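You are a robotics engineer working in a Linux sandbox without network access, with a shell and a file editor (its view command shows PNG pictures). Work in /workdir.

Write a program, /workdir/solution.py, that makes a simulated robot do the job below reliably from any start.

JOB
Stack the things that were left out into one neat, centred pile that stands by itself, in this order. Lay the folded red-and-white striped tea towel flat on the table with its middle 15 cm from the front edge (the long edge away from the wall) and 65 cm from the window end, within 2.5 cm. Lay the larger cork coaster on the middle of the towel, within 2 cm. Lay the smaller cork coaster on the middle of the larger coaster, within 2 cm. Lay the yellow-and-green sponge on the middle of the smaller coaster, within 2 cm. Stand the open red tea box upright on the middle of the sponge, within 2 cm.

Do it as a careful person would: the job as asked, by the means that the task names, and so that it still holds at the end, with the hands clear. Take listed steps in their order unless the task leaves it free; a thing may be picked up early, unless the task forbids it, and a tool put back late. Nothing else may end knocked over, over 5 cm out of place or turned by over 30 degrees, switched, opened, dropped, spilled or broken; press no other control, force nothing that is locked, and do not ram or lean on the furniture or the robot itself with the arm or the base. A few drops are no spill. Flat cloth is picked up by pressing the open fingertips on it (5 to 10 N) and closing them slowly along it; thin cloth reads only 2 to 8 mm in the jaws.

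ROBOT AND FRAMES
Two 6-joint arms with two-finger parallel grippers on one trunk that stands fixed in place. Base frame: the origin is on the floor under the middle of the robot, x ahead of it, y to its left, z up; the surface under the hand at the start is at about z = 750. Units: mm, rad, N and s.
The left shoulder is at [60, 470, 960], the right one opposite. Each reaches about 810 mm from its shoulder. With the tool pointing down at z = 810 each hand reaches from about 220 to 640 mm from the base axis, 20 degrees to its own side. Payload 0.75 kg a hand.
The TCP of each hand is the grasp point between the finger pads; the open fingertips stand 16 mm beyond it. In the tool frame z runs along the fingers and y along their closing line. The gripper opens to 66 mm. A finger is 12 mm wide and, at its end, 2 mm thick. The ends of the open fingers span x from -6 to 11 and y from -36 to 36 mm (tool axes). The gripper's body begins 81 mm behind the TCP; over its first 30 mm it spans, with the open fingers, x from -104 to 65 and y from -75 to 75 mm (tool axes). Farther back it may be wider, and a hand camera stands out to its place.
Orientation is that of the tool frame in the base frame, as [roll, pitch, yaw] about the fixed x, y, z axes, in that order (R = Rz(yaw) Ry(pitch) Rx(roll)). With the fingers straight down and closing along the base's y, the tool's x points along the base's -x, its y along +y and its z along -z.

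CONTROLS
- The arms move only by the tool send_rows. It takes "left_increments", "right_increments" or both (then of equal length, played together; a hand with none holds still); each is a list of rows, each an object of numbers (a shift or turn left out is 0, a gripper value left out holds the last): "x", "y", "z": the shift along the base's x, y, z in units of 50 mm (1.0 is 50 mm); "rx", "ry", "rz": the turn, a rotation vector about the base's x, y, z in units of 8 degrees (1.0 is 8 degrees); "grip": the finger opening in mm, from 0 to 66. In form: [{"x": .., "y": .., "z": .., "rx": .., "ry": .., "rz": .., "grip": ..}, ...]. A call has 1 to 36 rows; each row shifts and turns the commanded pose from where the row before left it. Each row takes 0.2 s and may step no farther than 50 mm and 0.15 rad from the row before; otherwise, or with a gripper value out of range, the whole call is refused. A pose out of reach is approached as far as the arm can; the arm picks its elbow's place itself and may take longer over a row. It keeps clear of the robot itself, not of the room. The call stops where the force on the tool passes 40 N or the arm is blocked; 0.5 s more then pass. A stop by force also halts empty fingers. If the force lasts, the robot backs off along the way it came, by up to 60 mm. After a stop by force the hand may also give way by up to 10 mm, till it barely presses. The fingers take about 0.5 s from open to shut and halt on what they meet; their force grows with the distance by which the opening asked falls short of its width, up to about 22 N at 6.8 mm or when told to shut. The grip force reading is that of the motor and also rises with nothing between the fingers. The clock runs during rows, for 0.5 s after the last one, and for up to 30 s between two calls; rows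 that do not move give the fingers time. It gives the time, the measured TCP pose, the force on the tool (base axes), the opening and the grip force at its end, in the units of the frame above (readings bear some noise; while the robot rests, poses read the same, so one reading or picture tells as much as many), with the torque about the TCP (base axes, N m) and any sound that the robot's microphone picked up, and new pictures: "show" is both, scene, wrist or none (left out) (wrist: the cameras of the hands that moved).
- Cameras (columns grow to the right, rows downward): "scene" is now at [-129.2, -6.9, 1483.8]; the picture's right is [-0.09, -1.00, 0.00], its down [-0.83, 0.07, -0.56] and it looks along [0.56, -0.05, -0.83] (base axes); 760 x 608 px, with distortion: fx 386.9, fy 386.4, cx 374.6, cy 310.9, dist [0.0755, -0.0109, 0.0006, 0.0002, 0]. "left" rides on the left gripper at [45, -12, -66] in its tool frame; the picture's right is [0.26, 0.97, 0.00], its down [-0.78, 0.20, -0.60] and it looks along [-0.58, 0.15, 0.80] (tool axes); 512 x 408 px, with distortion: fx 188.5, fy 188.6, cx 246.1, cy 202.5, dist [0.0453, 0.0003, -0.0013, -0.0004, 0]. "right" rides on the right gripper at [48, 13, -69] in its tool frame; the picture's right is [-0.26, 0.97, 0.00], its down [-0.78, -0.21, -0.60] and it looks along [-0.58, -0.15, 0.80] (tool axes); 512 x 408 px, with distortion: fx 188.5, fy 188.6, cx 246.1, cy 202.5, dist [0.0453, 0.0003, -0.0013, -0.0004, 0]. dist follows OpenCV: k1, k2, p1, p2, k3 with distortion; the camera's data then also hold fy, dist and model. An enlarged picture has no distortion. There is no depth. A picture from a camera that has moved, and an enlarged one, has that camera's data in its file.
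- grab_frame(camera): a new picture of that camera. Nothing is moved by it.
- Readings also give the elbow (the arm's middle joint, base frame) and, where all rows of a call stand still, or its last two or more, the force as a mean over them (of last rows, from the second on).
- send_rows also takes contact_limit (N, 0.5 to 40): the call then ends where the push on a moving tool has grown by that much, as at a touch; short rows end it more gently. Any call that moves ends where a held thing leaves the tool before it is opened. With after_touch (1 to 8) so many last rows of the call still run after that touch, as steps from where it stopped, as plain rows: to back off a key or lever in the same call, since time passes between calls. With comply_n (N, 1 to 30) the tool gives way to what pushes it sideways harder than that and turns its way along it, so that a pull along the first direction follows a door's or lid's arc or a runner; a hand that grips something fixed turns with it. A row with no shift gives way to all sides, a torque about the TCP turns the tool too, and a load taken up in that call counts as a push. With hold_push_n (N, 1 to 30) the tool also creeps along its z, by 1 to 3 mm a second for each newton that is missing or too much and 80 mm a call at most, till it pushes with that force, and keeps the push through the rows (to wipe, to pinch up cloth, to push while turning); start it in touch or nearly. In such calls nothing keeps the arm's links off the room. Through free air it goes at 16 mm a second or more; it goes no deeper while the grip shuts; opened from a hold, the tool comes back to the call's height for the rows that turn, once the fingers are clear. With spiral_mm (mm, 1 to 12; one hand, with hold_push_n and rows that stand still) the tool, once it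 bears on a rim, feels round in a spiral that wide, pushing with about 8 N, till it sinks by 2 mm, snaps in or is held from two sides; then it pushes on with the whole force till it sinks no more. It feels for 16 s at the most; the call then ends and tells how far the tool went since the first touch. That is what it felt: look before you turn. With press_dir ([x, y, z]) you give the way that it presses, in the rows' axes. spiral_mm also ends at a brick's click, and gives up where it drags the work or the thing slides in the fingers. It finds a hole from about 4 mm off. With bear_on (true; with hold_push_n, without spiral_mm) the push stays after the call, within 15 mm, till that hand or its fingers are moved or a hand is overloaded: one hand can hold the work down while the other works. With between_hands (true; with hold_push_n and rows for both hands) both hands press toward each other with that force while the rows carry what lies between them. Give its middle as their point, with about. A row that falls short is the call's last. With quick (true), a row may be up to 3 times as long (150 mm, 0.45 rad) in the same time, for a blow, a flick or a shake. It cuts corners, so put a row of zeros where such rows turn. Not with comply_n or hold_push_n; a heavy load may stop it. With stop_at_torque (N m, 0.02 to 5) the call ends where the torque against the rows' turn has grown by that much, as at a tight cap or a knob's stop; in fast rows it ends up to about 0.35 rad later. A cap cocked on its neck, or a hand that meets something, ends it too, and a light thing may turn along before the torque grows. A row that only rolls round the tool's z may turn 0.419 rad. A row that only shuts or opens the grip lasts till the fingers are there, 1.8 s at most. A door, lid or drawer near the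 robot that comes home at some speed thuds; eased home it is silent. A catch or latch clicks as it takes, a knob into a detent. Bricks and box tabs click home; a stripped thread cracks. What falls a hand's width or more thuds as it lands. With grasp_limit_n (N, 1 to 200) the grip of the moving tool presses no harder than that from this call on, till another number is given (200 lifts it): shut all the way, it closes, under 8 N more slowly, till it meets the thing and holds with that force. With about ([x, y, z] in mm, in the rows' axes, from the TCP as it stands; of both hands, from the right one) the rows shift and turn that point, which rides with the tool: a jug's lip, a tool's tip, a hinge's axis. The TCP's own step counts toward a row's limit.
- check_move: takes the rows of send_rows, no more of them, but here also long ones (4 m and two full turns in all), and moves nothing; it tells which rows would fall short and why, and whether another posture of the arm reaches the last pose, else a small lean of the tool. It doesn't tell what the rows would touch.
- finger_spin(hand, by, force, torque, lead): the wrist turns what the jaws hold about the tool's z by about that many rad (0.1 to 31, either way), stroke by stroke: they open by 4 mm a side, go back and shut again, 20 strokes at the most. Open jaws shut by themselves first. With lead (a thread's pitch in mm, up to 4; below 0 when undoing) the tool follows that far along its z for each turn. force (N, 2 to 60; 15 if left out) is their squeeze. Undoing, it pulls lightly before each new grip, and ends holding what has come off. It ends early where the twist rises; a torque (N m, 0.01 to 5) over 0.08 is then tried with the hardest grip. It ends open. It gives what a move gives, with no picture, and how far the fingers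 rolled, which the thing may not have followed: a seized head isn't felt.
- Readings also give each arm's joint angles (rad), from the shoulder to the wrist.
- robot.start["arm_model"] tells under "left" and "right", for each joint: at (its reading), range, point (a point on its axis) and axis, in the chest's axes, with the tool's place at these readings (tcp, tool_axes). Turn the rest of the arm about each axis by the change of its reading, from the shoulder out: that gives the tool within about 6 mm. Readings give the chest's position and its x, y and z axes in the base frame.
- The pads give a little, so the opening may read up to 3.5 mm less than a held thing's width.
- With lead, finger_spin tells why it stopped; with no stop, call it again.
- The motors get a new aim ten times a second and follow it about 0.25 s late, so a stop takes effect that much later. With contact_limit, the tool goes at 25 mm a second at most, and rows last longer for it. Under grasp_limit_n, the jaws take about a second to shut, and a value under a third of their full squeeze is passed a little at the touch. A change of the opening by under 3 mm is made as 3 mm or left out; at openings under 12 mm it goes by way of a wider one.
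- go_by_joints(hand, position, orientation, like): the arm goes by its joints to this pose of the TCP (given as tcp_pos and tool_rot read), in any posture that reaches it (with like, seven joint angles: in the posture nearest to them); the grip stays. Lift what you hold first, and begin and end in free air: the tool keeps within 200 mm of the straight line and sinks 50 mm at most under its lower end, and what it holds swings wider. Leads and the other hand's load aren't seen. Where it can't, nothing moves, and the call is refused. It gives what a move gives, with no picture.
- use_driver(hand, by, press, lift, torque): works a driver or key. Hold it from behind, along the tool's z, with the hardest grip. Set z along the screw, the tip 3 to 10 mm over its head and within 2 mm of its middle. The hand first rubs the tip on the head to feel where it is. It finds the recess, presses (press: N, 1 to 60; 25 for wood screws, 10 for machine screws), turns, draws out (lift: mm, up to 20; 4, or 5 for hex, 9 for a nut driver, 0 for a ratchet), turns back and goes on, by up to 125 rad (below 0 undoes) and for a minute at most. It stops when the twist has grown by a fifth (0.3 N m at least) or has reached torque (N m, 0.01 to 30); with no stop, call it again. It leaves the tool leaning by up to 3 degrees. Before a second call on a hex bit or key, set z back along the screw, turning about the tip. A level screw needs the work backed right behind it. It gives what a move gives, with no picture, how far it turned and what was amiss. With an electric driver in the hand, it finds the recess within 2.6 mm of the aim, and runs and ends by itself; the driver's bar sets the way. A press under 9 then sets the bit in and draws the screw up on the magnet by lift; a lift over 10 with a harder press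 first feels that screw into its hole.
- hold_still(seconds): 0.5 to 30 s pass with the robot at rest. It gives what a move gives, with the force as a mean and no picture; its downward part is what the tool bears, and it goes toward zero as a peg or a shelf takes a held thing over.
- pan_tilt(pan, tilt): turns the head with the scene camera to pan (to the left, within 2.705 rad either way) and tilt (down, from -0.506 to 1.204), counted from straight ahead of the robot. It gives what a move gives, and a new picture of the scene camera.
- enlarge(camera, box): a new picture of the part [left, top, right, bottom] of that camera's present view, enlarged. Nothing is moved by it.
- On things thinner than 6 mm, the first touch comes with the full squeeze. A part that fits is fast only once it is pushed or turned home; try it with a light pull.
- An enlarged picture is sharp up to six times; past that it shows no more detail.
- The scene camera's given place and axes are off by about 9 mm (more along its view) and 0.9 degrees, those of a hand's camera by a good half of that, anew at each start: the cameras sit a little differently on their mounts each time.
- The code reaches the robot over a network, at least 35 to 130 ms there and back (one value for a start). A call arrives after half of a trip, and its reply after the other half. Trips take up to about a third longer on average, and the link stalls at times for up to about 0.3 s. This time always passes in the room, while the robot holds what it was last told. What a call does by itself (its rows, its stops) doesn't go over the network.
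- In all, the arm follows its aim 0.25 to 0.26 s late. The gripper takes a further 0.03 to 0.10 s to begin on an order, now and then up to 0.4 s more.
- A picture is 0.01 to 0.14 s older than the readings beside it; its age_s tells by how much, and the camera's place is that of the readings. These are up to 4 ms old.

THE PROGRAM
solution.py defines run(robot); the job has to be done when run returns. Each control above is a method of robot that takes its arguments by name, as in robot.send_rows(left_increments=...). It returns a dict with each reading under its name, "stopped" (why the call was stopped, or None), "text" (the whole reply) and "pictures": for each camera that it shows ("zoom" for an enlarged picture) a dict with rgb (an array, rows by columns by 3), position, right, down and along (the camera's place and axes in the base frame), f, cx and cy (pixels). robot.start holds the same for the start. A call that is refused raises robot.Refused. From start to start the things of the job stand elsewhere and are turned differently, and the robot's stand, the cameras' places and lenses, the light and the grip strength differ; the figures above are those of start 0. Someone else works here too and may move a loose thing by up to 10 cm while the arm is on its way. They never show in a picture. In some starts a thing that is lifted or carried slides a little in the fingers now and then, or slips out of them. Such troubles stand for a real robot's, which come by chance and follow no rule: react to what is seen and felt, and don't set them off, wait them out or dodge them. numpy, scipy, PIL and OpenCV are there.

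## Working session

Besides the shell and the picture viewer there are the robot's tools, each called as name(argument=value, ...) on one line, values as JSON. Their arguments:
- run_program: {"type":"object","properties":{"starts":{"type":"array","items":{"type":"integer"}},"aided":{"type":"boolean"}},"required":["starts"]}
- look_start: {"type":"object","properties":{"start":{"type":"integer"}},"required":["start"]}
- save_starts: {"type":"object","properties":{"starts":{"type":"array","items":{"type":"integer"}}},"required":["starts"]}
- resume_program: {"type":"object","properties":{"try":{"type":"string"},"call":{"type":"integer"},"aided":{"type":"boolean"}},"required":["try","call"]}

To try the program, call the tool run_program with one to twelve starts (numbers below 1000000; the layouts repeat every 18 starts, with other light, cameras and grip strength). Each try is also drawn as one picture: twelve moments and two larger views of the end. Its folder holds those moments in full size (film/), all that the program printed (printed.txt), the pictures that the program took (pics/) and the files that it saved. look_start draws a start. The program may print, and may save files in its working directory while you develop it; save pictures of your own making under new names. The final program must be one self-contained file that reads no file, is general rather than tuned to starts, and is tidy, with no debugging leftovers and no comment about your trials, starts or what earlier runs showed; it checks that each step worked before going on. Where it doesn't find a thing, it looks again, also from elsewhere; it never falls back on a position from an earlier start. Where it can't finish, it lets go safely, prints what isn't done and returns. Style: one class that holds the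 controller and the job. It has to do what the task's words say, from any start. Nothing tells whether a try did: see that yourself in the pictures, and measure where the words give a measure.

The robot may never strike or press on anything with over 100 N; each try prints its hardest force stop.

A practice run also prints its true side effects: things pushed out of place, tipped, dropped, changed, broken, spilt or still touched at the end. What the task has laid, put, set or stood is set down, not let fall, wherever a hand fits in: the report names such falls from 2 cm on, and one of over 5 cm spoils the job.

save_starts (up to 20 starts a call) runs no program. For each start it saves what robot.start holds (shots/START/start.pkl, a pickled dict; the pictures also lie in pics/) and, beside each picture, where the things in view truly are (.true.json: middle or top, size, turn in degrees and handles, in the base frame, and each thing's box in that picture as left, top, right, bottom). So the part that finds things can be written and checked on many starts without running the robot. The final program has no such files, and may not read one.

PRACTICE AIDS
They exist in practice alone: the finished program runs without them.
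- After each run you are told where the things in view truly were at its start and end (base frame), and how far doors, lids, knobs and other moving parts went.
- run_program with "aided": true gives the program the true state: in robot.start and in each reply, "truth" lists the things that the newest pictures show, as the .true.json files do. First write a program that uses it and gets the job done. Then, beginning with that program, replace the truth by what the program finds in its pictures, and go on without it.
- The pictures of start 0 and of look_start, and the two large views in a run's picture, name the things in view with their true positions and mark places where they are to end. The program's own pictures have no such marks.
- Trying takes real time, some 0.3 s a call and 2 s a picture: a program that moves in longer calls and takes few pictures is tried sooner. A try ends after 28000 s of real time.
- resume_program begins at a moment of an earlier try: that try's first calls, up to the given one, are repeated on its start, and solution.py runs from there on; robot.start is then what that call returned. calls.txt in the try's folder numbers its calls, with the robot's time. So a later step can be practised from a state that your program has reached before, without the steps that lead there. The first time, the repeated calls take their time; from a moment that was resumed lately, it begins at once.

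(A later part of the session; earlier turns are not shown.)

View /workdir/pics/sheet0.png

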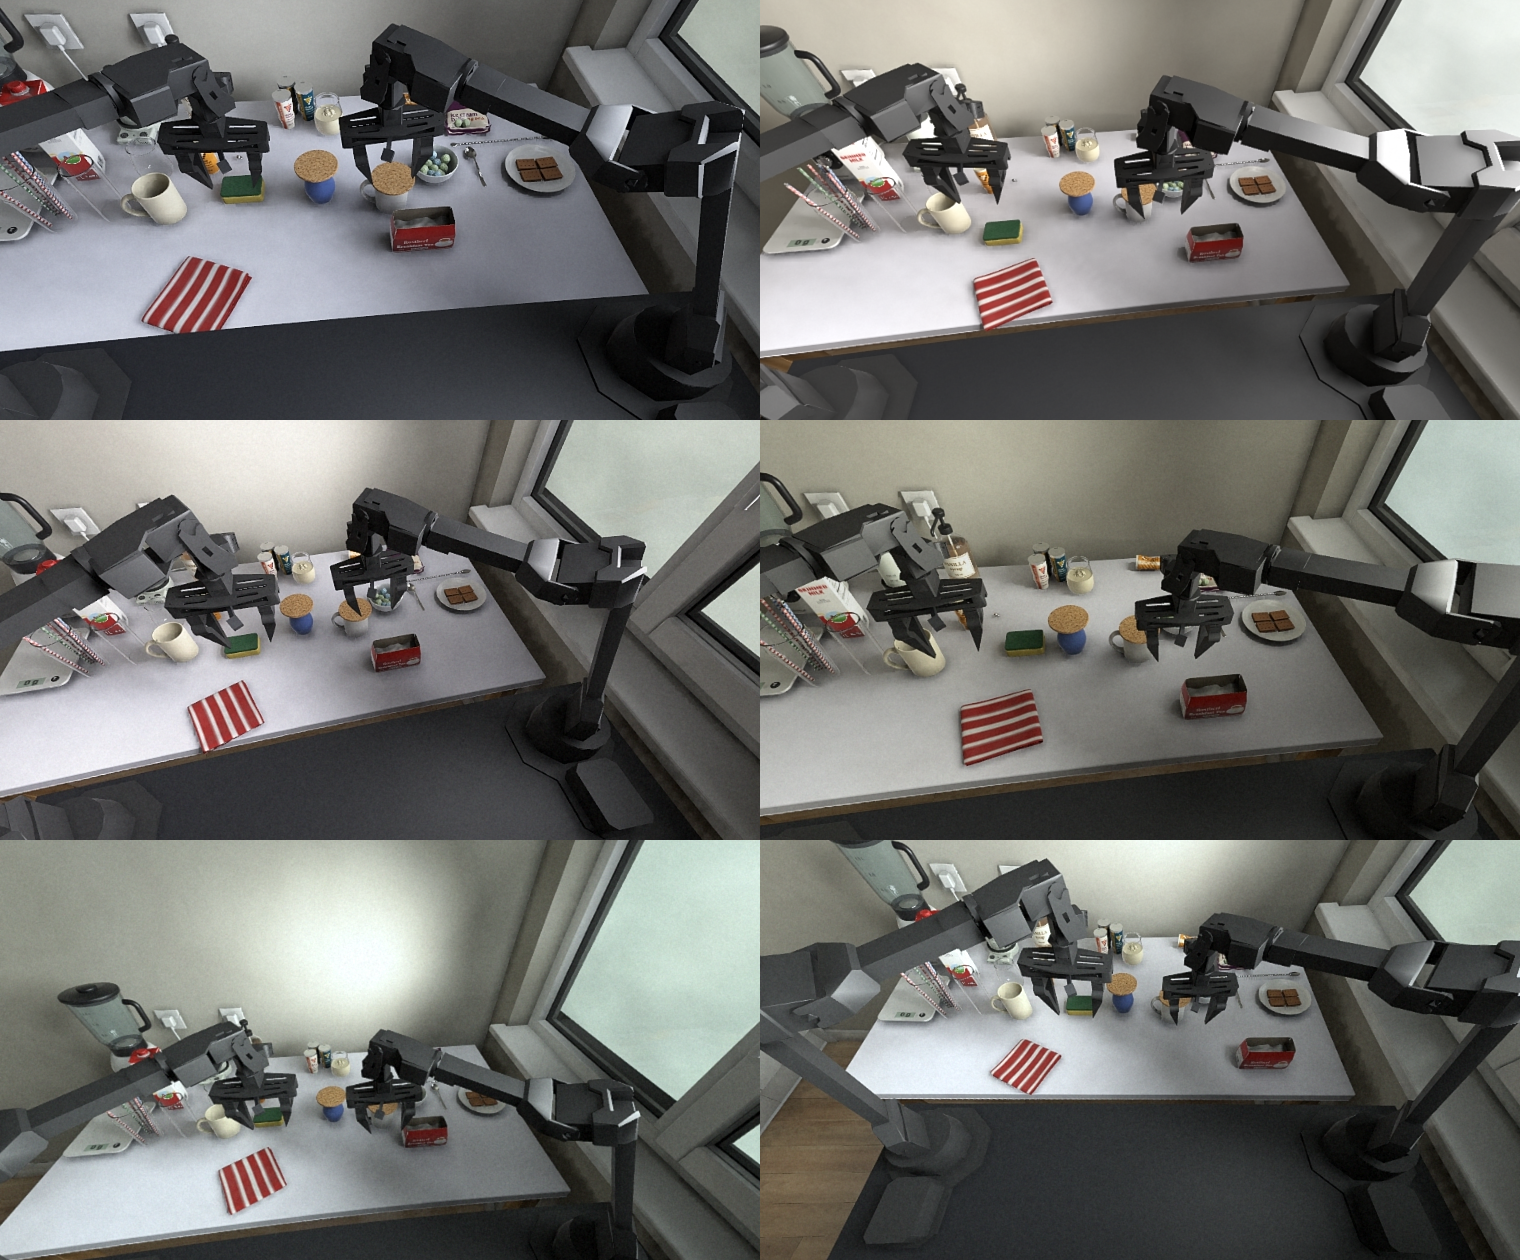

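View /workdir/pics/sheet1.png

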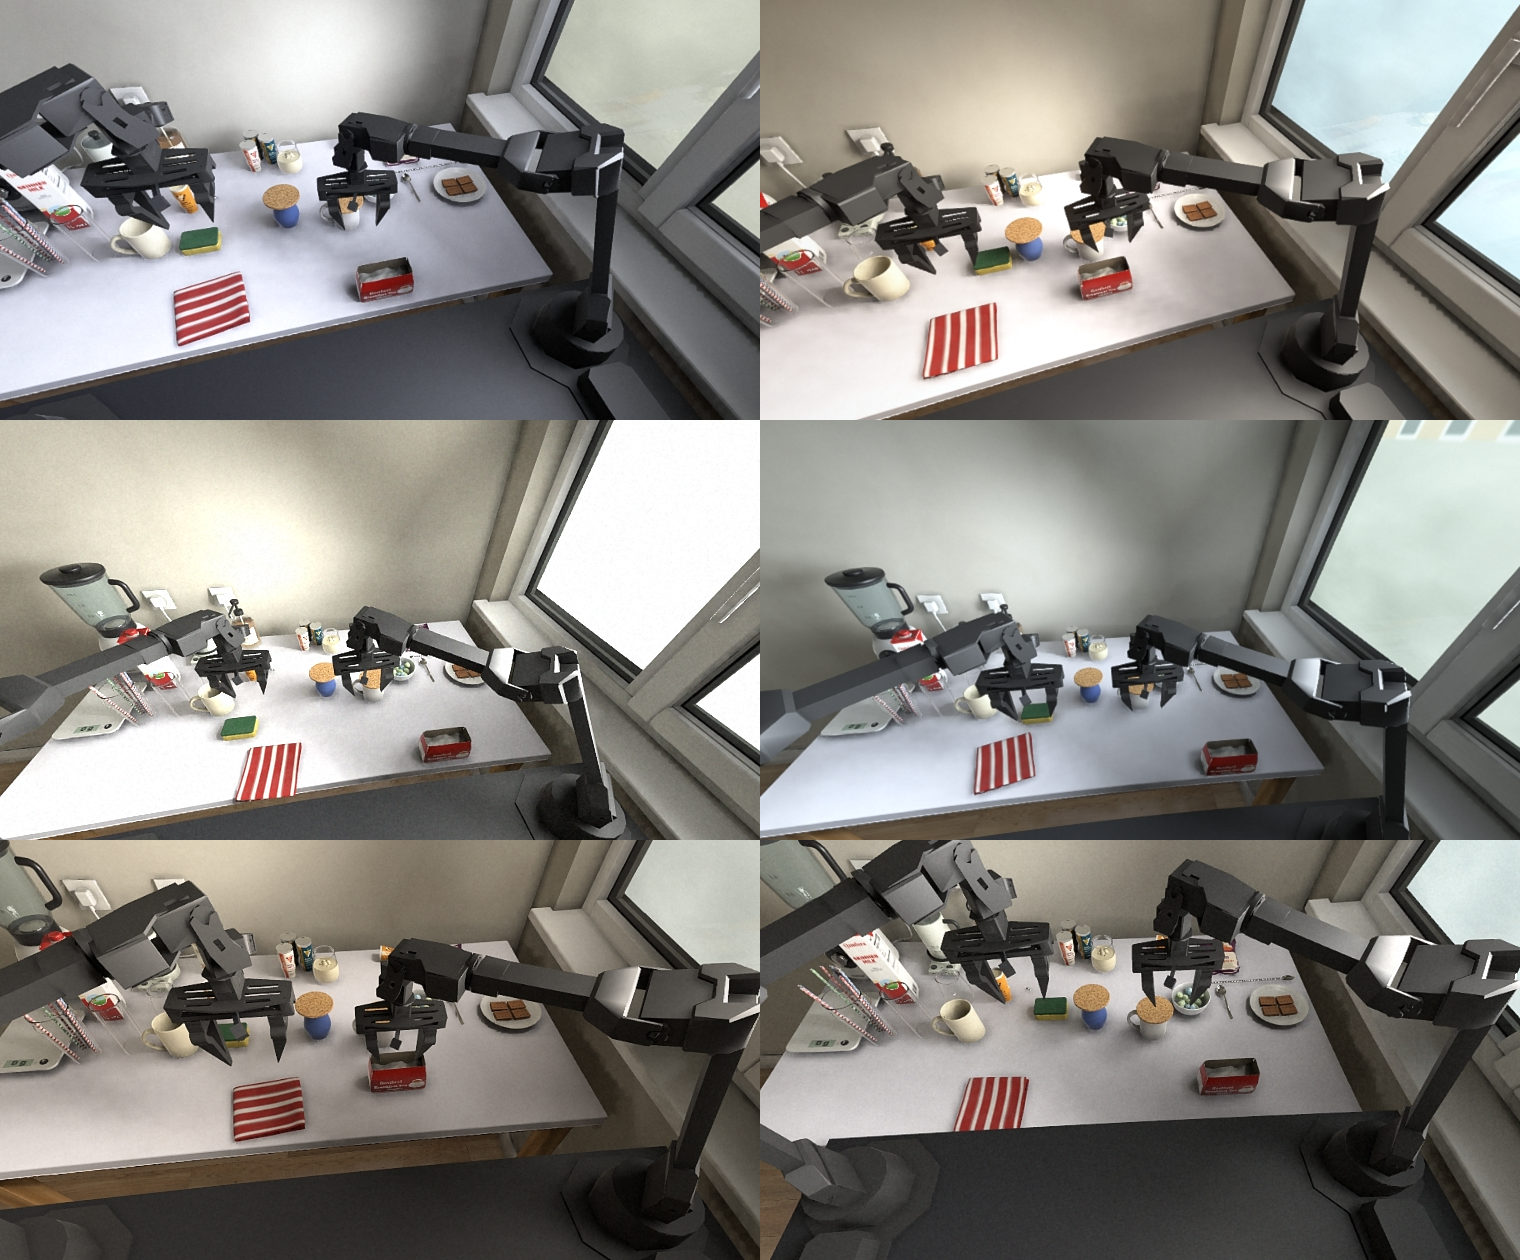

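View /workdir/pics/sheet2.png

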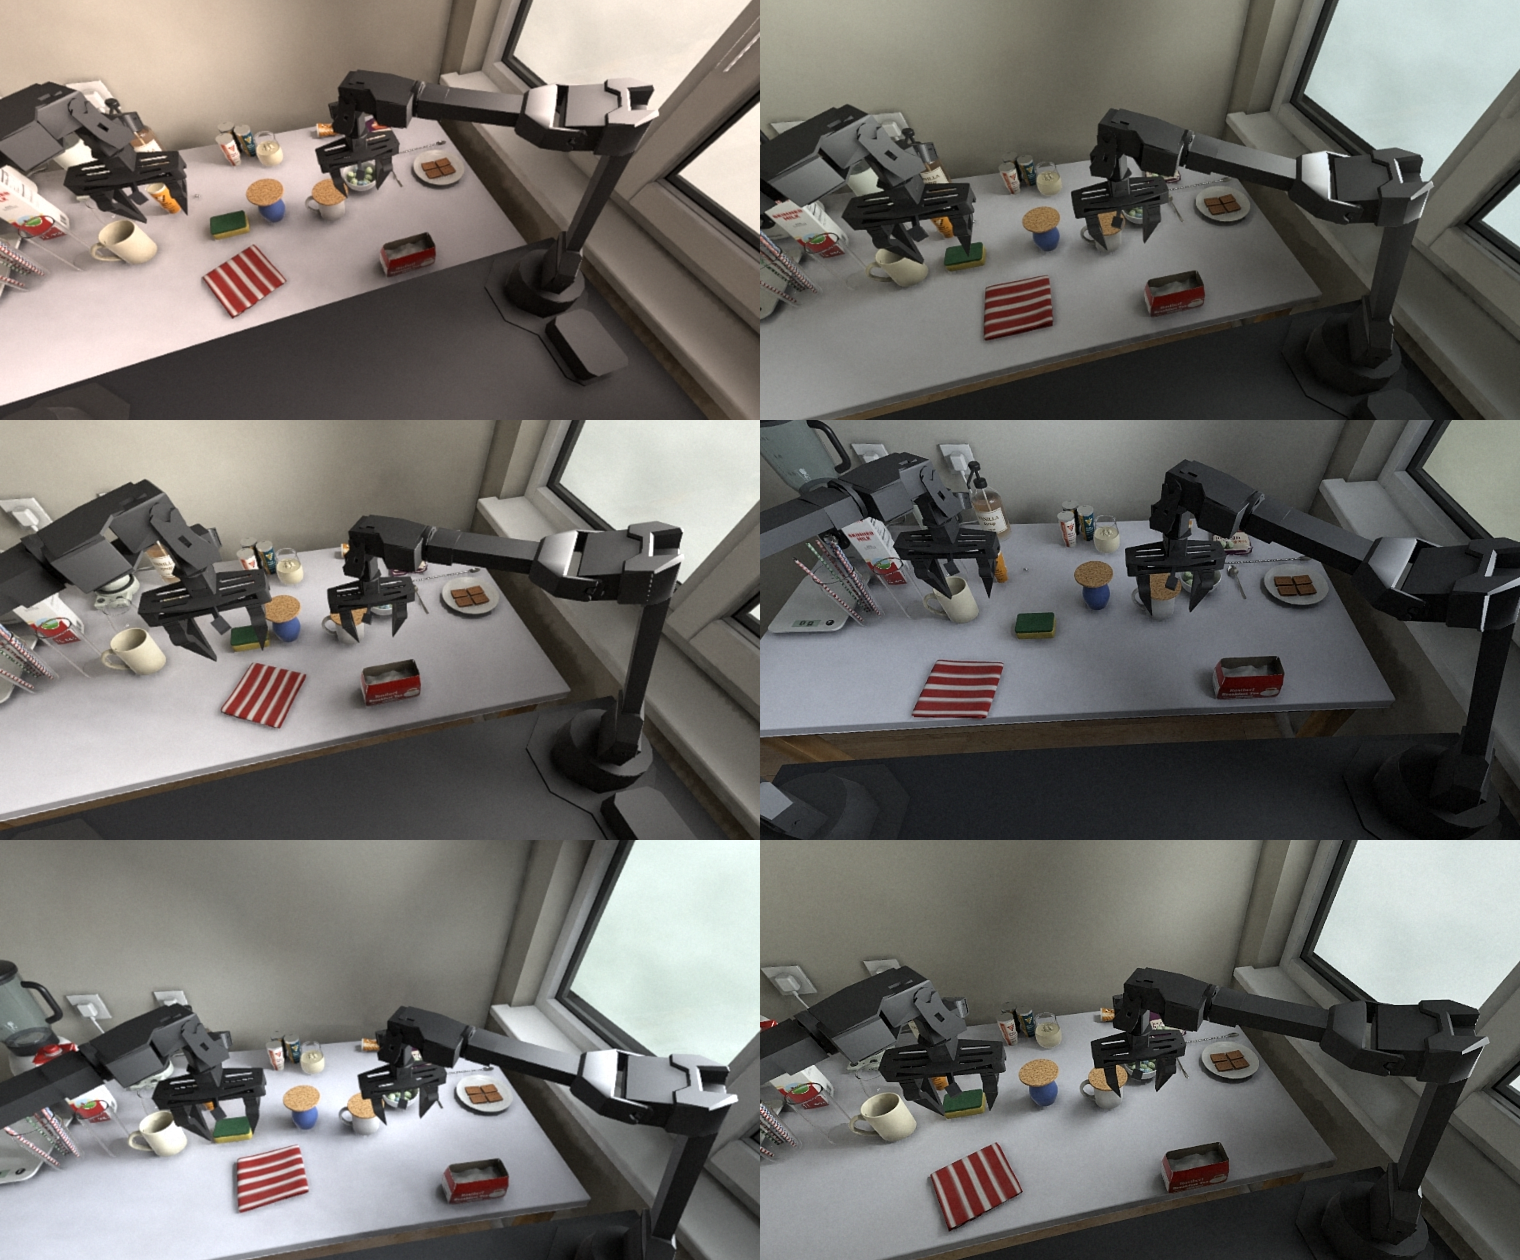

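```bash
mkdir -p /workdir/dev; cd /workdir; cat > solution.py <<'EOF'
import numpy as np, os, sys
def run(robot):
    print(os.getcwd(), os.listdir('.'), os.path.exists('/workdir/dev'))
    print([m for m in dir(robot) if not m.startswith('_')])
    r=robot.send_rows(left_increments=[{"y":0.5,"x":-0.1,"z":0.1}]*10, right_increments=[{"y":-0.7,"x":-0.05,"z":0.1}]*10, show="both")
    print(r['text']); print(r.keys())
    r=robot.send_rows(left_increments=[{}]*3, right_increments=[{}]*3)
    print(r['text'])
    r=robot.send_rows(left_increments=[{}]*3, right_increments=[{}]*3)
    print(r['text'])
    for box in ([280,190,430,290],[130,300,270,410],[375,240,475,320],[205,215,285,279],[560,280,700,390]):
        r=robot.enlarge(camera='scene',box=box)
        print(r['text'], {k:(v if k!='rgb' else v.shape) for k,v in r['pictures']['zoom'].items()})
    r=robot.check_move(left_increments=[{"x":8,"y":-4}])
    print(r)
    r=robot.pan_tilt(pan=0.3,tilt=1.1)
    print(r['text'])
    r=robot.pan_tilt(pan=-0.4,tilt=0.9)
    print(r['text'])
EOF
```

```text
(no output)
```

run_program(starts=[0], aided=true)

```text
start 0: the program ran to its end; ended at 9 s after 11 calls; force stops 0; side effects: none; picture: runs/002_start0/film.png
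truly, at the start (base frame, mm): folded tea towel middle [289.0, 324.0, 758.0], turned 66.0 degrees; table top [580.0, 150.0, 750.0], turned -90.0 degrees; coaster middle [500.0, -100.0, 848.0], turned -90.0 degrees; coaster middle [550.0, 70.0, 853.0], turned -90.0 degrees; sponge middle [575.0, 260.0, 766.0]; tea box middle [395.0, -156.0, 789.0], turned -90.0 degrees; mug middle [510.0, -82.0, 797.0], turned 90.0 degrees; milk jug middle [568.0, 70.0, 800.0], turned 0.0 degrees; mug middle [520.0, 445.0, 797.0], turned 110.0 degrees; green ice cream ball middle [581.0, -188.0, 779.0], turned -50.0 degrees; blue ice cream ball middle [563.0, -220.0, 779.0], turned -10.0 degrees; blue ice cream ball middle [580.0, -208.0, 767.0], turned 110.0 degrees; green ice cream ball middle [578.0, -233.0, 767.0], turned 150.0 degrees; green ice cream ball middle [618.0, -188.0, 779.0], turned -90.0 degrees; small bowl middle [600.0, -220.0, 773.0], turned -90.0 degrees; green ice cream ball middle [600.0, -220.0, 767.0], turned -90.0 degrees
truly, at the end (base frame, mm): folded tea towel middle [289.0, 324.0, 758.0], turned 66.0 degrees; table top [580.0, 150.0, 750.0], turned -90.0 degrees; coaster middle [500.0, -100.0, 848.0], turned -90.0 degrees; coaster middle [550.0, 70.0, 853.0], turned -90.0 degrees; sponge middle [575.0, 260.0, 766.0]; tea box middle [395.0, -156.0, 789.0], turned -90.0 degrees; mug middle [520.0, 445.0, 797.0], turned 110.0 degrees; paper straw middle [522.0, 631.0, 858.0], turned -84.0 degrees; paper straw middle [535.0, 635.0, 858.0], turned -50.0 degrees; tall glass middle [540.0, 550.0, 825.0], turned -90.0 degrees; window handle middle [196.0, -699.0, 1287.0], turned to 0.0 degrees (shut 0.0, open 90.0); pint glass middle [519.0, 661.0,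 825.0], turned -90.0 degrees; cocoa biscuit middle [555.0, -459.0, 761.0], turned -90.0 degrees; cocoa biscuit middle [555.0, -511.0, 761.0], turned -86.0 degrees; side plate middle [575.0, -485.0, 760.0], turned -90.0 degrees; cocoa biscuit middle [595.0, -459.0, 761.0], turned -94.0 degrees
truly, parts that move: window handle turns from 0 (shut) to 90 (open) degrees: 0 at the start, 0 to 0 on the way, 0 at the end
0], 'yaw': -50.0, 'tilt': 85, 'foot_top_z': [760.0, 957.0]}, {'name': 'tall glass', 'centre': [540.0, 550.0, 825.0], 'size': [64.0, 62.0, 150.0], 'yaw': -90.0, 'tilt': 0, 'foot_top_z': [750.0, 900.0]}, {'name': 'paper straw', 'centre': [548.0, 671.0, 858.0], 'size': [197.0, 6.0, 6.0], 'yaw': 15.0, 'tilt': 95, 'foot_top_z': [760.0, 957.0]}, {'name': 'paper straw', 'centre': [542.0, 682.0, 858.0], 'size': [197.0, 6.0, 6.0], 'yaw': 48.0, 'tilt': 95, 'foot_top_z': [760.0, 957.0]}, {'name': 'pint glass', 'centre': [519.0, 661.0, 825.0], 'size': [87.0, 84.0, 150.0], 'yaw': -90.0, 'tilt': 0, 'foot_top_z': [750.0, 900.0]}, {'name': 'cocoa biscuit', 'centre': [555.0, -459.0, 761.0], 'size': [46.0, 34.0, 10.0], 'yaw': -90.0, 'tilt': 0, 'foot_top_z': [756.0, 766.0]}, {'name': 'cocoa biscuit', 'centre': [555.0, -511.0, 761.0], 'size': [46.0, 34.0, 10.0], 'yaw': -86.0, 'tilt': 0, 'foot_top_z': [756.0, 766.0]}, {'name': 'side plate', 'centre': [575.0, -485.0, 760.0], 'size': [170.0, 167.0, 20.0], 'yaw': -90.0, 'tilt': 0, 'foot_top_z': [750.0, 770.0]}], 'pictures': {}}
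t: 7.2
left_tcp_pos: [324.1, 443.7, 1056.3]
left_tool_rot: [3.14, -0.014, -3.142]
left_wrist_force: [8.8, -2.5, 2.2]
left_moment: [0.04, -0.27, 0.03]
left_opening: 66.0
left_grasp_force: 0.1
left_joint angles: [0.099, -0.3, 0.0, 1.897, 0.0, 1.559, 0.099]
left_elbow: [29.1, 473.0, 1264.1]
right_tcp_pos: [322.3, -420.6, 1074.4]
right_tool_rot: [3.14, -0.016, 3.141]
right_wrist_force: [9.4, 3.9, 1.6]
right_moment: [-0.02, -0.29, -0.03]
right_opening: 66.0
right_grasp_force: 0.1
right_joint angles: [0.183, -0.293, 0.0, 1.833, 0.003, 1.62, 0.182]
right_elbow: [31.0, -474.9, 1264.1]
chest position: [-0.0, -0.0, 959.9]
chest axes: [[1.0, 0.0, 0.0], [0.0, 1.0, 0.0], [0.0, 0.0, 1.0]]
head pan, tilt: [0.302, 1.1]
t: 8.8
left_tcp_pos: [324.0, 443.4, 1056.3]
left_tool_rot: [3.14, -0.014, -3.142]
left_wrist_force: [8.9, -2.7, 1.1]
left_moment: [0.07, -0.21, 0.06]
left_opening: 66.0
left_grasp_force: 0.0
left_joint angles: [0.099, -0.3, 0.0, 1.897, 0.0, 1.559, 0.099]
left_elbow: [27.9, 472.9, 1264.1]
right_tcp_pos: [322.1, -420.9, 1074.4]
right_tool_rot: [3.14, -0.016, -3.14]
right_wrist_force: [7.7, 2.6, 1.5]
right_moment: [-0.03, -0.21, -0.05]
right_opening: 66.0
right_grasp_force: 0.1
right_joint angles: [0.183, -0.293, 0.0, 1.833, 0.003, 1.62, 0.182]
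right_elbow: [31.0, -474.9, 1264.1]
chest position: [-0.0, -0.0, 959.9]
chest axes: [[1.0, 0.0, 0.0], [0.0, 1.0, 0.0], [0.0, 0.0, 1.0]]
head pan, tilt: [-0.398, 0.901]
```

```bash
cd /workdir; ls runs runs/002_start0 runs/002_start0/pics; cut -c1-400 runs/002_start0/printed.txt | grep -v -e chest -e elbow | head -90; cat runs/002_start0/calls.txt | cut -c1-200
```

```text
runs:
002_start0

runs/002_start0:
calls.txt
film
film.png
pics
printed.txt
solution.py

runs/002_start0/pics:
000_left.json
000_left.png
000_right.json
000_right.png
000_scene.json
000_scene.png
001_left.json
001_left.png
001_right.json
001_right.png
001_scene.json
001_scene.png
004_zoom.json
004_zoom.png
005_zoom.json
005_zoom.png
006_zoom.json
006_zoom.png
007_zoom.json
007_zoom.png
008_zoom.json
008_zoom.png
010_scene.json
010_scene.png
011_scene.json
011_scene.png
/workdir/runs/002_start0 ['.link', 'solution.py', 'printed.txt', 'pics'] True
['Refused', 'start']
t: 2.6
left_tcp_pos: [325.3, 441.9, 1056.1]
left_tool_rot: [3.14, -0.012, 3.14]
left_wrist_force: [11.9, -1.9, 4.7]
left_moment: [0.04, -0.31, 0.03]
left_opening: 66.0
left_grasp_force: 0.0
left_joint angles: [0.105, -0.297, 0.0, 1.895, 0.0, 1.557, 0.103]
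right_tcp_pos: [323.6, -419.1, 1074.7]
right_tool_rot: [3.14, -0.014, -3.138]
right_wrist_force: [12.3, 3.0, 4.2]
right_moment: [0.02, -0.31, -0.02]
right_opening: 66.0
right_grasp_force: 0.1
right_joint angles: [0.188, -0.29, 0.0, 1.829, 0.003, 1.618, 0.185]
left joints allow a turn about the tool's z of: [3.142, -2.967]
right joints allow a turn about the tool's z of: [2.793, -3.142]
head pan, tilt: [-0.087, 0.977]
t: 3.9
left_tcp_pos: [324.6, 443.5, 1056.5]
left_tool_rot: [3.14, -0.012, 3.141]
left_wrist_force: [10.8, -2.1, 3.4]
left_mean force: [12.07, -2.37, 3.58]
left_moment: [0.04, -0.33, 0.07]
left_opening: 66.0
left_grasp_force: 0.1
left_joint angles: [0.101, -0.298, 0.0, 1.895, 0.0, 1.559, 0.099]
right_tcp_pos: [322.9, -420.2, 1074.5]
right_tool_rot: [3.14, -0.014, -3.14]
right_wrist_force: [12.0, 3.8, 3.8]
right_mean force: [12.5, 3.67, 4.27]
right_moment: [-0.02, -0.35, -0.03]
right_opening: 66.0
right_grasp_force: 0.0
right_joint angles: [0.183, -0.291, 0.0, 1.831, 0.003, 1.618, 0.182]
left joints allow a turn about the tool's z of: [3.142, -2.967]
right joints allow a turn about the tool's z of: [2.793, -3.142]
head pan, tilt: [-0.087, 0.977]
t: 5.1
left_tcp_pos: [324.4, 443.6, 1056.4]
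left_tool_rot: [3.14, -0.014, -3.142]
left_wrist_force: [10.4, -3.3, 3.2]
left_mean force: [10.81, -2.33, 2.65]
left_moment: [0.1, -0.28, 0.06]
left_opening: 66.0
left_grasp_force: 0.1
left_joint angles: [0.099, -0.298, 0.0, 1.897, 0.0, 1.559, 0.099]
right_tcp_pos: [322.6, -420.3, 1074.4]
right_tool_rot: [3.14, -0.016, 3.141]
right_wrist_force: [12.5, 3.0, 3.0]
right_mean force: [11.83, 3.37, 3.6]
right_moment: [-0.01, -0.27, -0.03]
right_opening: 66.0
right_grasp_force: 0.0
right_joint angles: [0.183, -0.293, 0.0, 1.831, 0.003, 1.618, 0.182]
left joints allow a turn about the tool's z of: [3.142, -2.967]
right joints allow a turn about the tool's z of: [2.793, -3.142]
head pan, tilt: [-0.087, 0.977]
5.08 times; it has an f, cx and cy of its own {'position': array([-129.2,   -6.9, 1483.8]), 'right': array([-0.0872, -0.9962,  0.    ]), 'down': array([-0.826 ,  0.0723, -0.5591]), 'along': array([ 0.557 , -0.0487, -0.8291]), 'f': 1966.0, 'cx': 478.7, 'cy': 661.7, 'age_s': 0.128, 'rgb': (607, 760, 3)}
5.57 times; it has an f, cx and cy of its own {'position': array([-129.2,   -6.9, 1483.8]), 'right': array([-0.0872, -0.9962,  0.    ]), 'down': array([-0.826 ,  0.0723, -0.5591]), 'along': array([ 0.557 , -0.0487, -0.8291]), 'f': 2153.1, 'cx': 1330.9, 'cy': 60.3, 'age_s': 0.125, 'rgb': (607, 760, 3)}
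7.59 times; it has an f, cx and cy of its own {'position': array([-129.2,   -6.9, 1483.8]), 'right': array([-0.0872, -0.9962,  0.    ]), 'down': array([-0.826 ,  0.0723, -0.5591]), 'along': array([ 0.557 , -0.0487, -0.8291]), 'f': 2935.5, 'cx': -0.7, 'cy': 537.6, 'age_s': 0.121, 'rgb': (607, 760, 3)}
9.51 times; it has an f, cx and cy of its own {'position': array([-129.2,   -6.9, 1483.8]), 'right': array([-0.0872, -0.9962,  0.    ]), 'down': array([-0.826 ,  0.0723, -0.5591]), 'along': array([ 0.557 , -0.0487, -0.8291]), 'f': 3678.5, 'cx': 1597.9, 'cy': 906.2, 'age_s': 0.108, 'rgb': (607, 760, 3)}
5.61 times; it has an f, cx and cy of its own {'position': array([-129.2,   -6.9, 1483.8]), 'right': array([-0.0872, -0.9962,  0.    ]), 'down': array([-0.826 ,  0.0723, -0.5591]), 'along': array([ 0.557 , -0.0487, -0.8291]), 'f': 2170.5, 'cx': -1003.7, 'cy': 170.9, 'age_s': 0.105, 'rgb': (607, 760, 3)}
{'stopped': None, 'text': 'left hand would fall short: row 1 (row 1: the arm is stretched; short by 171.0 mm and 0.0 rad; no clear posture reaches the last pose from here)', 'left hand would fall short': 'row 1 (row 1: the arm is stretched; short by 171.0 mm and 0.0 rad; no clear posture reaches the last pose from here)', 'truth': [{'name': 'folded tea towel', 'centre': [289.0, 324.0, 758.0], 'siz
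t: 7.2
left_tcp_pos: [324.1, 443.7, 1056.3]
left_tool_rot: [3.14, -0.014, -3.142]
left_wrist_force: [8.8, -2.5, 2.2]
left_moment: [0.04, -0.27, 0.03]
left_opening: 66.0
left_grasp_force: 0.1
left_joint angles: [0.099, -0.3, 0.0, 1.897, 0.0, 1.559, 0.099]
right_tcp_pos: [322.3, -420.6, 1074.4]
right_tool_rot: [3.14, -0.016, 3.141]
right_wrist_force: [9.4, 3.9, 1.6]
right_moment: [-0.02, -0.29, -0.03]
right_opening: 66.0
right_grasp_force: 0.1
right_joint angles: [0.183, -0.293, 0.0, 1.833, 0.003, 1.62, 0.182]
head pan, tilt: [0.302, 1.1]
t: 8.8
left_tcp_pos: [324.0, 443.4, 1056.3]
left_tool_rot: [3.14, -0.014, -3.142]
left_wrist_force: [8.9, -2.7, 1.1]
left_moment: [0.07, -0.21, 0.06]
left_opening: 66.0
left_grasp_force: 0.0
left_joint angles: [0.099, -0.3, 0.0, 1.897, 0.0, 1.559, 0.099]
1 2.6 s send_rows
2 3.9 s send_rows
3 5.1 s send_rows
4 5.2 s enlarge
5 5.3 s enlarge
6 5.4 s enlarge
7 5.6 s enlarge
8 5.7 s enlarge
9 5.8 s check_move
10 7.2 s pan_tilt
11 8.8 s pan_tilt
```

```bash
cd /workdir; cat > dev/sheet.py <<'EOF'
import sys
from PIL import Image, ImageDraw
def sheet(out, files, cols=2, w=760):
    ims=[]
    for f in files:
        im=Image.open(f).convert('RGB'); h=int(im.height*w/im.width); im=im.resize((w,h),Image.LANCZOS)
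        ImageDraw.Draw(im).text((4,4),'/'.join(f.split('/')[-3::2]),fill=(255,255,0)); ims.append(im)
    h=max(i.height for i in ims); rows=(len(ims)+cols-1)//cols
    W=Image.new('RGB',(w*cols,h*rows))
    for k,im in enumerate(ims): W.paste(im,((k%cols)*w,(k//cols)*h))
    W.save(out)
if __name__=='__main__':
    sheet('/workdir/pics/s.png', sys.argv[3:], int(sys.argv[1]), int(sys.argv[2]))
EOF
cd runs/002_start0/pics; python3 /workdir/dev/sheet.py 2 760 004_zoom.png 005_zoom.png 006_zoom.png 007_zoom.png 008_zoom.png 001_scene.png
```

```text
(no output)
```

View /workdir/pics/s.png

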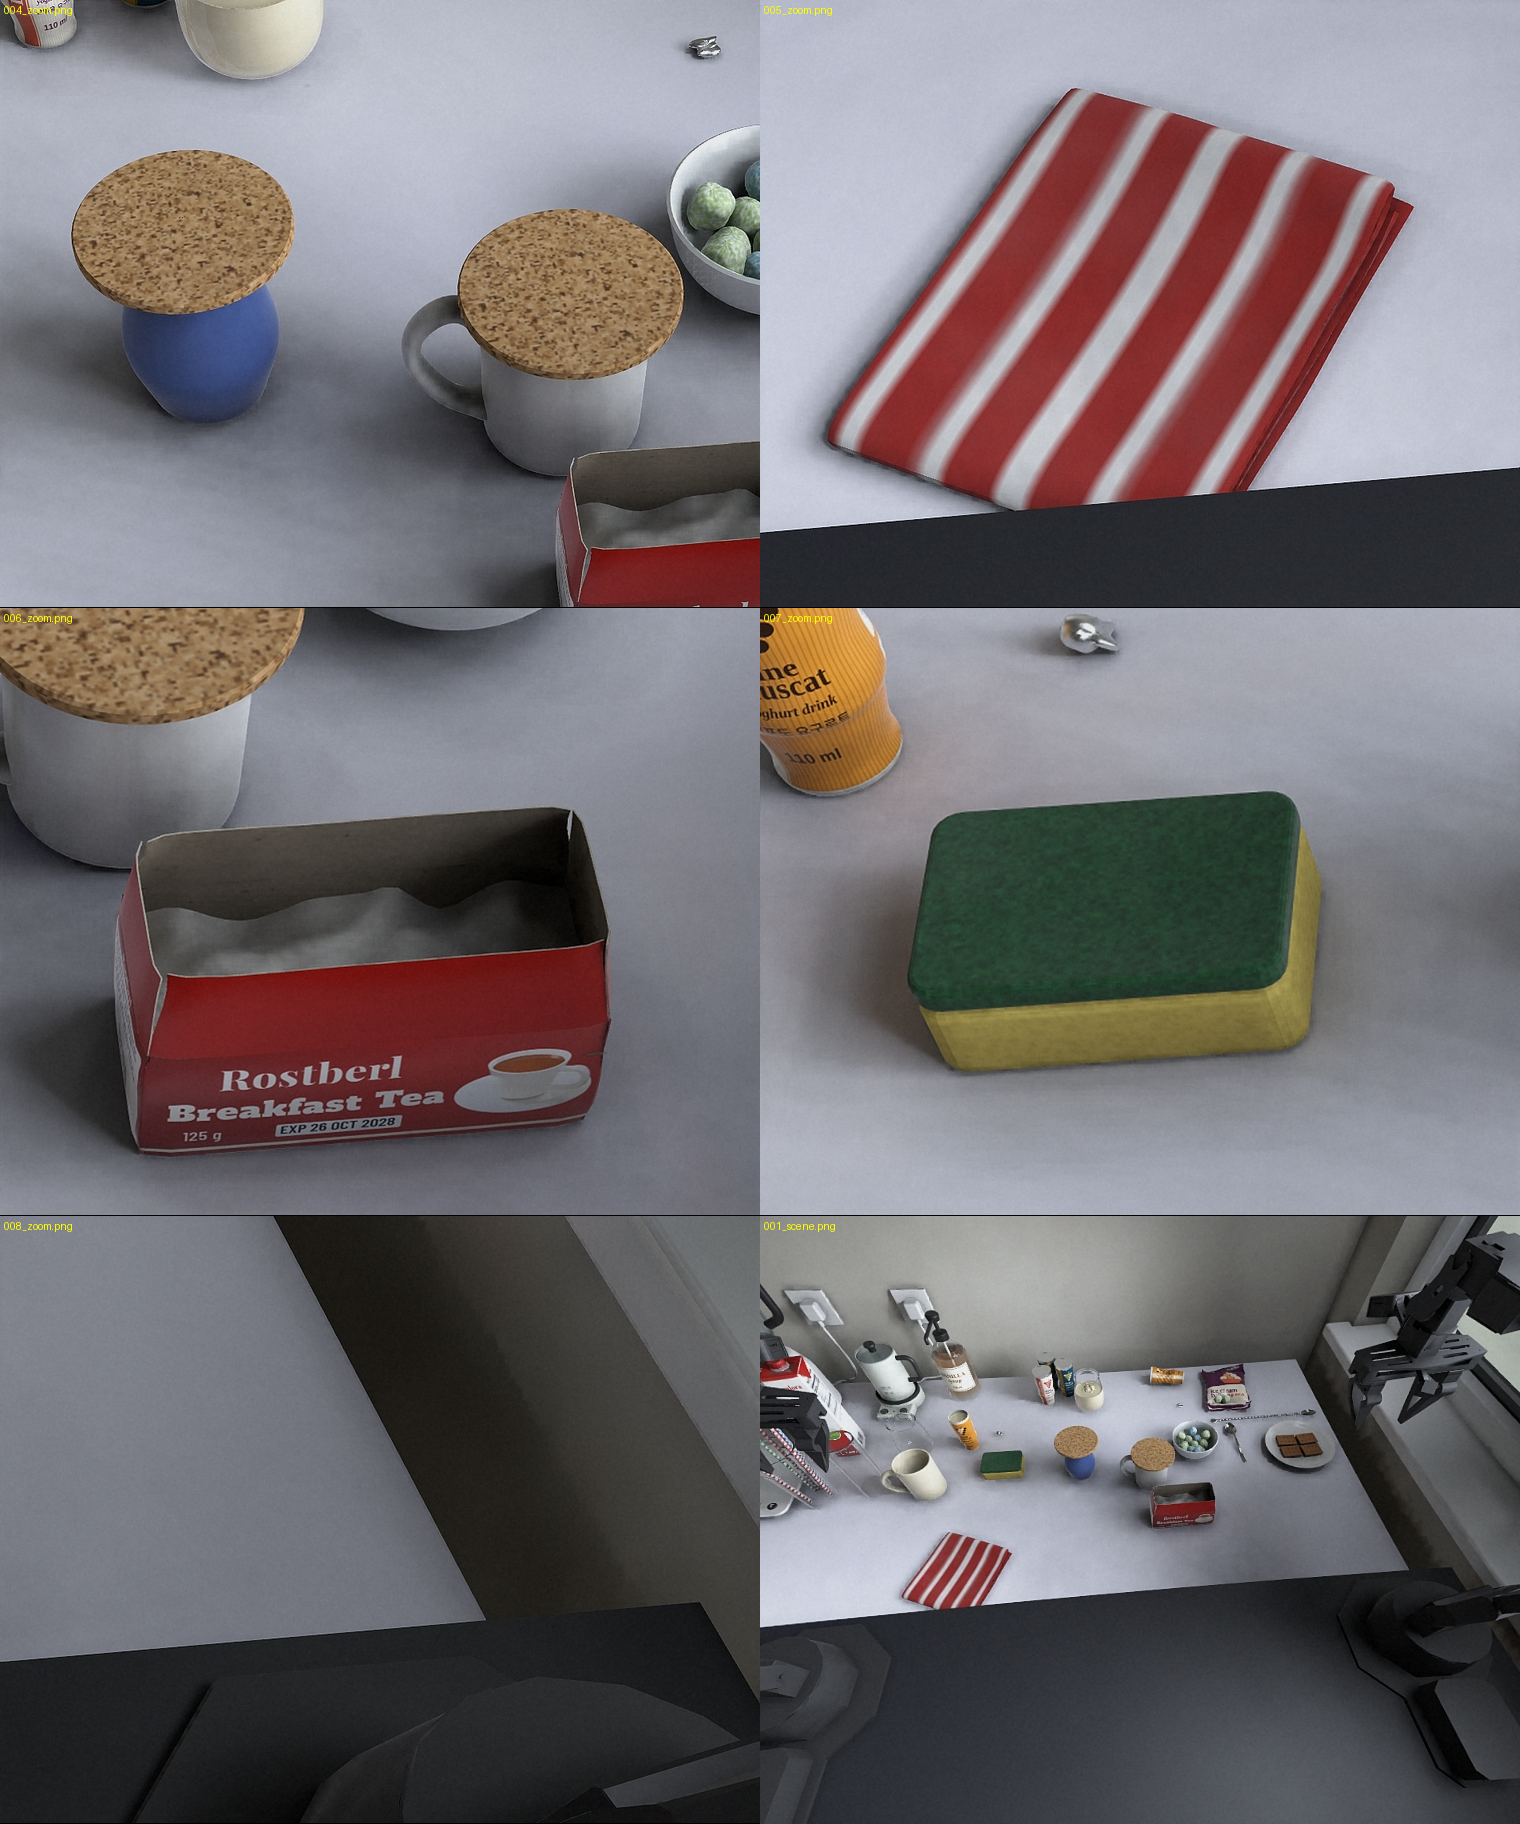

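look_start(start=15)

```text
t: 0.0
left_tcp_pos: [411.5, 273.4, 1018.3]
left_tool_rot: [3.134, -0.009, 3.14]
left_wrist_force: [-0.1, 0.1, -0.4]
left_moment: [0.01, 0.03, 0.04]
left_opening: 66.0
left_grasp_force: 0.0
left_joint angles: [0.51, 0.159, 0.0, 1.508, -0.002, 1.487, 0.508]
left_elbow: [153.0, 418.0, 1246.9]
right_tcp_pos: [344.9, -79.8, 1025.9]
right_tool_rot: [-3.129, -0.007, -3.14]
right_wrist_force: [1.2, 0.6, -0.6]
right_moment: [0.0, 0.04, -0.02]
right_opening: 66.0
right_grasp_force: 0.0
right_joint angles: [0.941, 0.461, 0.0, 1.031, -0.002, 1.663, 0.939]
right_elbow: [170.1, -319.0, 1202.0]
chest position: [0.0, 0.0, 960.1]
chest axes: [[1.0, 0.0, 0.0], [0.0, 1.0, 0.0], [0.0, 0.0, 1.0]]
head pan, tilt: [-0.038, 0.951]
pictures: runs/003_start15/pics/000_scene.png, runs/003_start15/pics/000_right.png, runs/003_start15/pics/000_left.png
```

```bash
cd /workdir; cat > dev/base.py <<'EOF'
import numpy as np, pickle, cv2
from scipy.spatial.transform import Rotation as Rot
np.set_printoptions(precision=1, suppress=True, linewidth=200)
def tool(az, pitch, roll):
    """tool z points along azimuth az, pitch below the horizontal; roll 0: closing line horizontal, camera on the lower/near side"""
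    z=np.array([np.cos(az)*np.cos(pitch),np.sin(az)*np.cos(pitch),-np.sin(pitch)])
    y=np.array([-np.sin(az),np.cos(az),0.]); x=np.cross(y,z)
    return np.stack([x,y,z],1)@Rot.from_rotvec([0,0,roll]).as_matrix()
D=np.radians
class B:
    def __init__(s,robot):
        s.r=robot; s.last=robot.start; s.cmd={}; s.log=[]; s.truth=robot.start.get('truth'); s.n=0
        for h in('left','right'): s.cmd[h]=s.pose(h)
    def pose(s,h):
        return np.array(s.last[h+'_tcp_pos'],float), Rot.from_euler('xyz',s.last[h+'_tool_rot']).as_matrix()
    def take(s,r,tag=''):
        s.n+=1
        s.last={**s.last,**r}
        if r.get('pictures'): s.truth=r.get('truth')
        s.log.append({**{k:v for k,v in s.last.items() if k not in('pictures','text')},'n':s.n,'tag':tag,'cmd':dict(s.cmd),'cams':{c:{k:v for k,v in p.items() if k!='rgb'} for c,p in r.get('pictures',{}).items()}})
        return r
    def thing(s,name,k=0):
        return [t for t in s.truth if t['name']==name][k]
    def go(s,h,p=None,R=None,grip=None,step=25,n=None,hold=0,v=True,**kw):
        p0,R0=s.cmd[h]; p=p0 if p is None else np.array(p,float); R=R0 if R is None else R
        d=p-p0; w=Rot.from_matrix(R@R0.T).as_rotvec()
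        n=n or max(1,int(np.ceil(max(np.linalg.norm(d)/step,np.linalg.norm(w)/0.12))))
        rows=[dict(zip(('x','y','z','rx','ry','rz'),map(float,np.r_[d/50/n,w/D(8)/n]))) for _ in range(n)]
        if grip is not None:
            g0=s.last[h+'_opening']
            for i,r in enumerate(rows): r['grip']=float(np.clip(g0+(grip-g0)*(i+1)/n,0,66))
        rows+=[{}]*hold
        for i in range(0,len(rows),36):
            k=dict(kw)
            if i+36<len(rows): k.pop('show',None)
            r=s.r.send_rows(**{h+'_increments':rows[i:i+36]},**k)
            s.cmd[h]=(p,R); s.take(r)
            if r['stopped']: s.cmd[h]=s.pose(h); print('  STOP',r['stopped']); break
        if v: s.say(h,p,R)
        return r
    def say(s,h,p=None,R=None):
        q,Q=s.pose(h)
        if p is None: p,R=s.cmd[h]
        print(s.n,h[0],'at',q,'err',q-p,np.degrees(Rot.from_matrix(Q@R.T).as_rotvec()),'F',s.last[h+'_wrist_force'],'op',s.last[h+'_opening'],s.last[h+'_grasp_force'],'q',np.degrees(np.delete(s.last[h+'_joint angles'],2)).round().astype(int))
    def rel(s,h,d,**kw): return s.go(h,s.cmd[h][0]+np.array(d,float),**kw)
    def jgo(s,h,p,R,like=None):
        kw={} if like is None else {'like':list(like)}
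        r=s.r.go_by_joints(hand=h,position=list(map(float,p)),orientation=list(map(float,Rot.from_matrix(R).as_euler('xyz'))),**kw)
        s.cmd[h]=(np.array(p,float),R); s.take(r); s.say(h)
        if r['stopped']: print('STOP',r['stopped'])
    def px(s,p,cam='scene'):
        c=s.cams[cam]; d=np.array(p)-c['position']; x,y=d@c['right']/(d@c['along']),d@c['down']/(d@c['along'])
        r2=x*x+y*y; k=1+c['dist'][0]*r2+c['dist'][1]*r2*r2
        return np.array([c['cx']+c['f']*x*k,c['cy']+c['f']*y*k])
    def zoom(s,p,w=150):
        if not hasattr(s,'cams'): s.cams=dict(s.r.start['pictures'])
        u,v=s.px(p); u=np.clip(u,w/2,760-w/2); v=np.clip(v,w*.4,608-w*.4)
        r=s.take(s.r.enlarge(camera='scene',box=[int(u-w/2),int(v-w*.4),int(u+w/2),int(v+w*.4)])); return r
    def grab(s,c): return s.take(s.r.grab_frame(camera=c))
    def pan(s,p,t):
        r=s.take(s.r.pan_tilt(pan=p,tilt=t)); s.cams={'scene':r['pictures']['scene']}; return r
    def save(s): pickle.dump(s.log,open('log.pkl','wb'))
EOF
cat > solution.py <<'EOF'
import sys; sys.path.insert(0,'/workdir/dev')
from base import *
def run(robot):
    b=B(robot)
    b.go('right',[320,-420,1070],tool(0,D(90),0))
    b.go('left',[400,200,950],tool(0,D(90),0))
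    for ax in range(3):
        for sg,k in((1,6),(-1,6)):
            out=[]
            for i in range(k):
                d=np.zeros(3); d[ax]=2*sg; b.rel('left',d,v=False); out.append(b.pose('left')[0]-b.cmd['left'][0])
            print(ax,sg,*out)
    for i in range(4):
        b.take(robot.hold_still(seconds=3)); b.say('left')
    b.go('left',[380,50,1000],tool(D(-90),0,0)); b.zoom([380,120,1000],260)
    b.go('left',[380,50,1000],tool(D(-90),0,0),grip=0,hold=3,show='wrist'); b.zoom([380,120,1000],260)
    b.go('left',[380,50,1000],tool(D(-90),0,D(90)),show='wrist'); b.zoom([380,120,1000],260)
    b.go('left',[380,50,1000],tool(D(-90),0,D(45)),grip=66,show='wrist'); b.zoom([380,120,1000],260)
    b.go('left',[380,50,1000],tool(D(-90),0,D(-45)),show='wrist'); b.zoom([380,120,1000],260)
    b.go('left',[380,50,1000],tool(D(-90),0,D(-135)),show='wrist'); b.zoom([380,120,1000],260)
    b.save()
EOF
```

```text
(no output)
```

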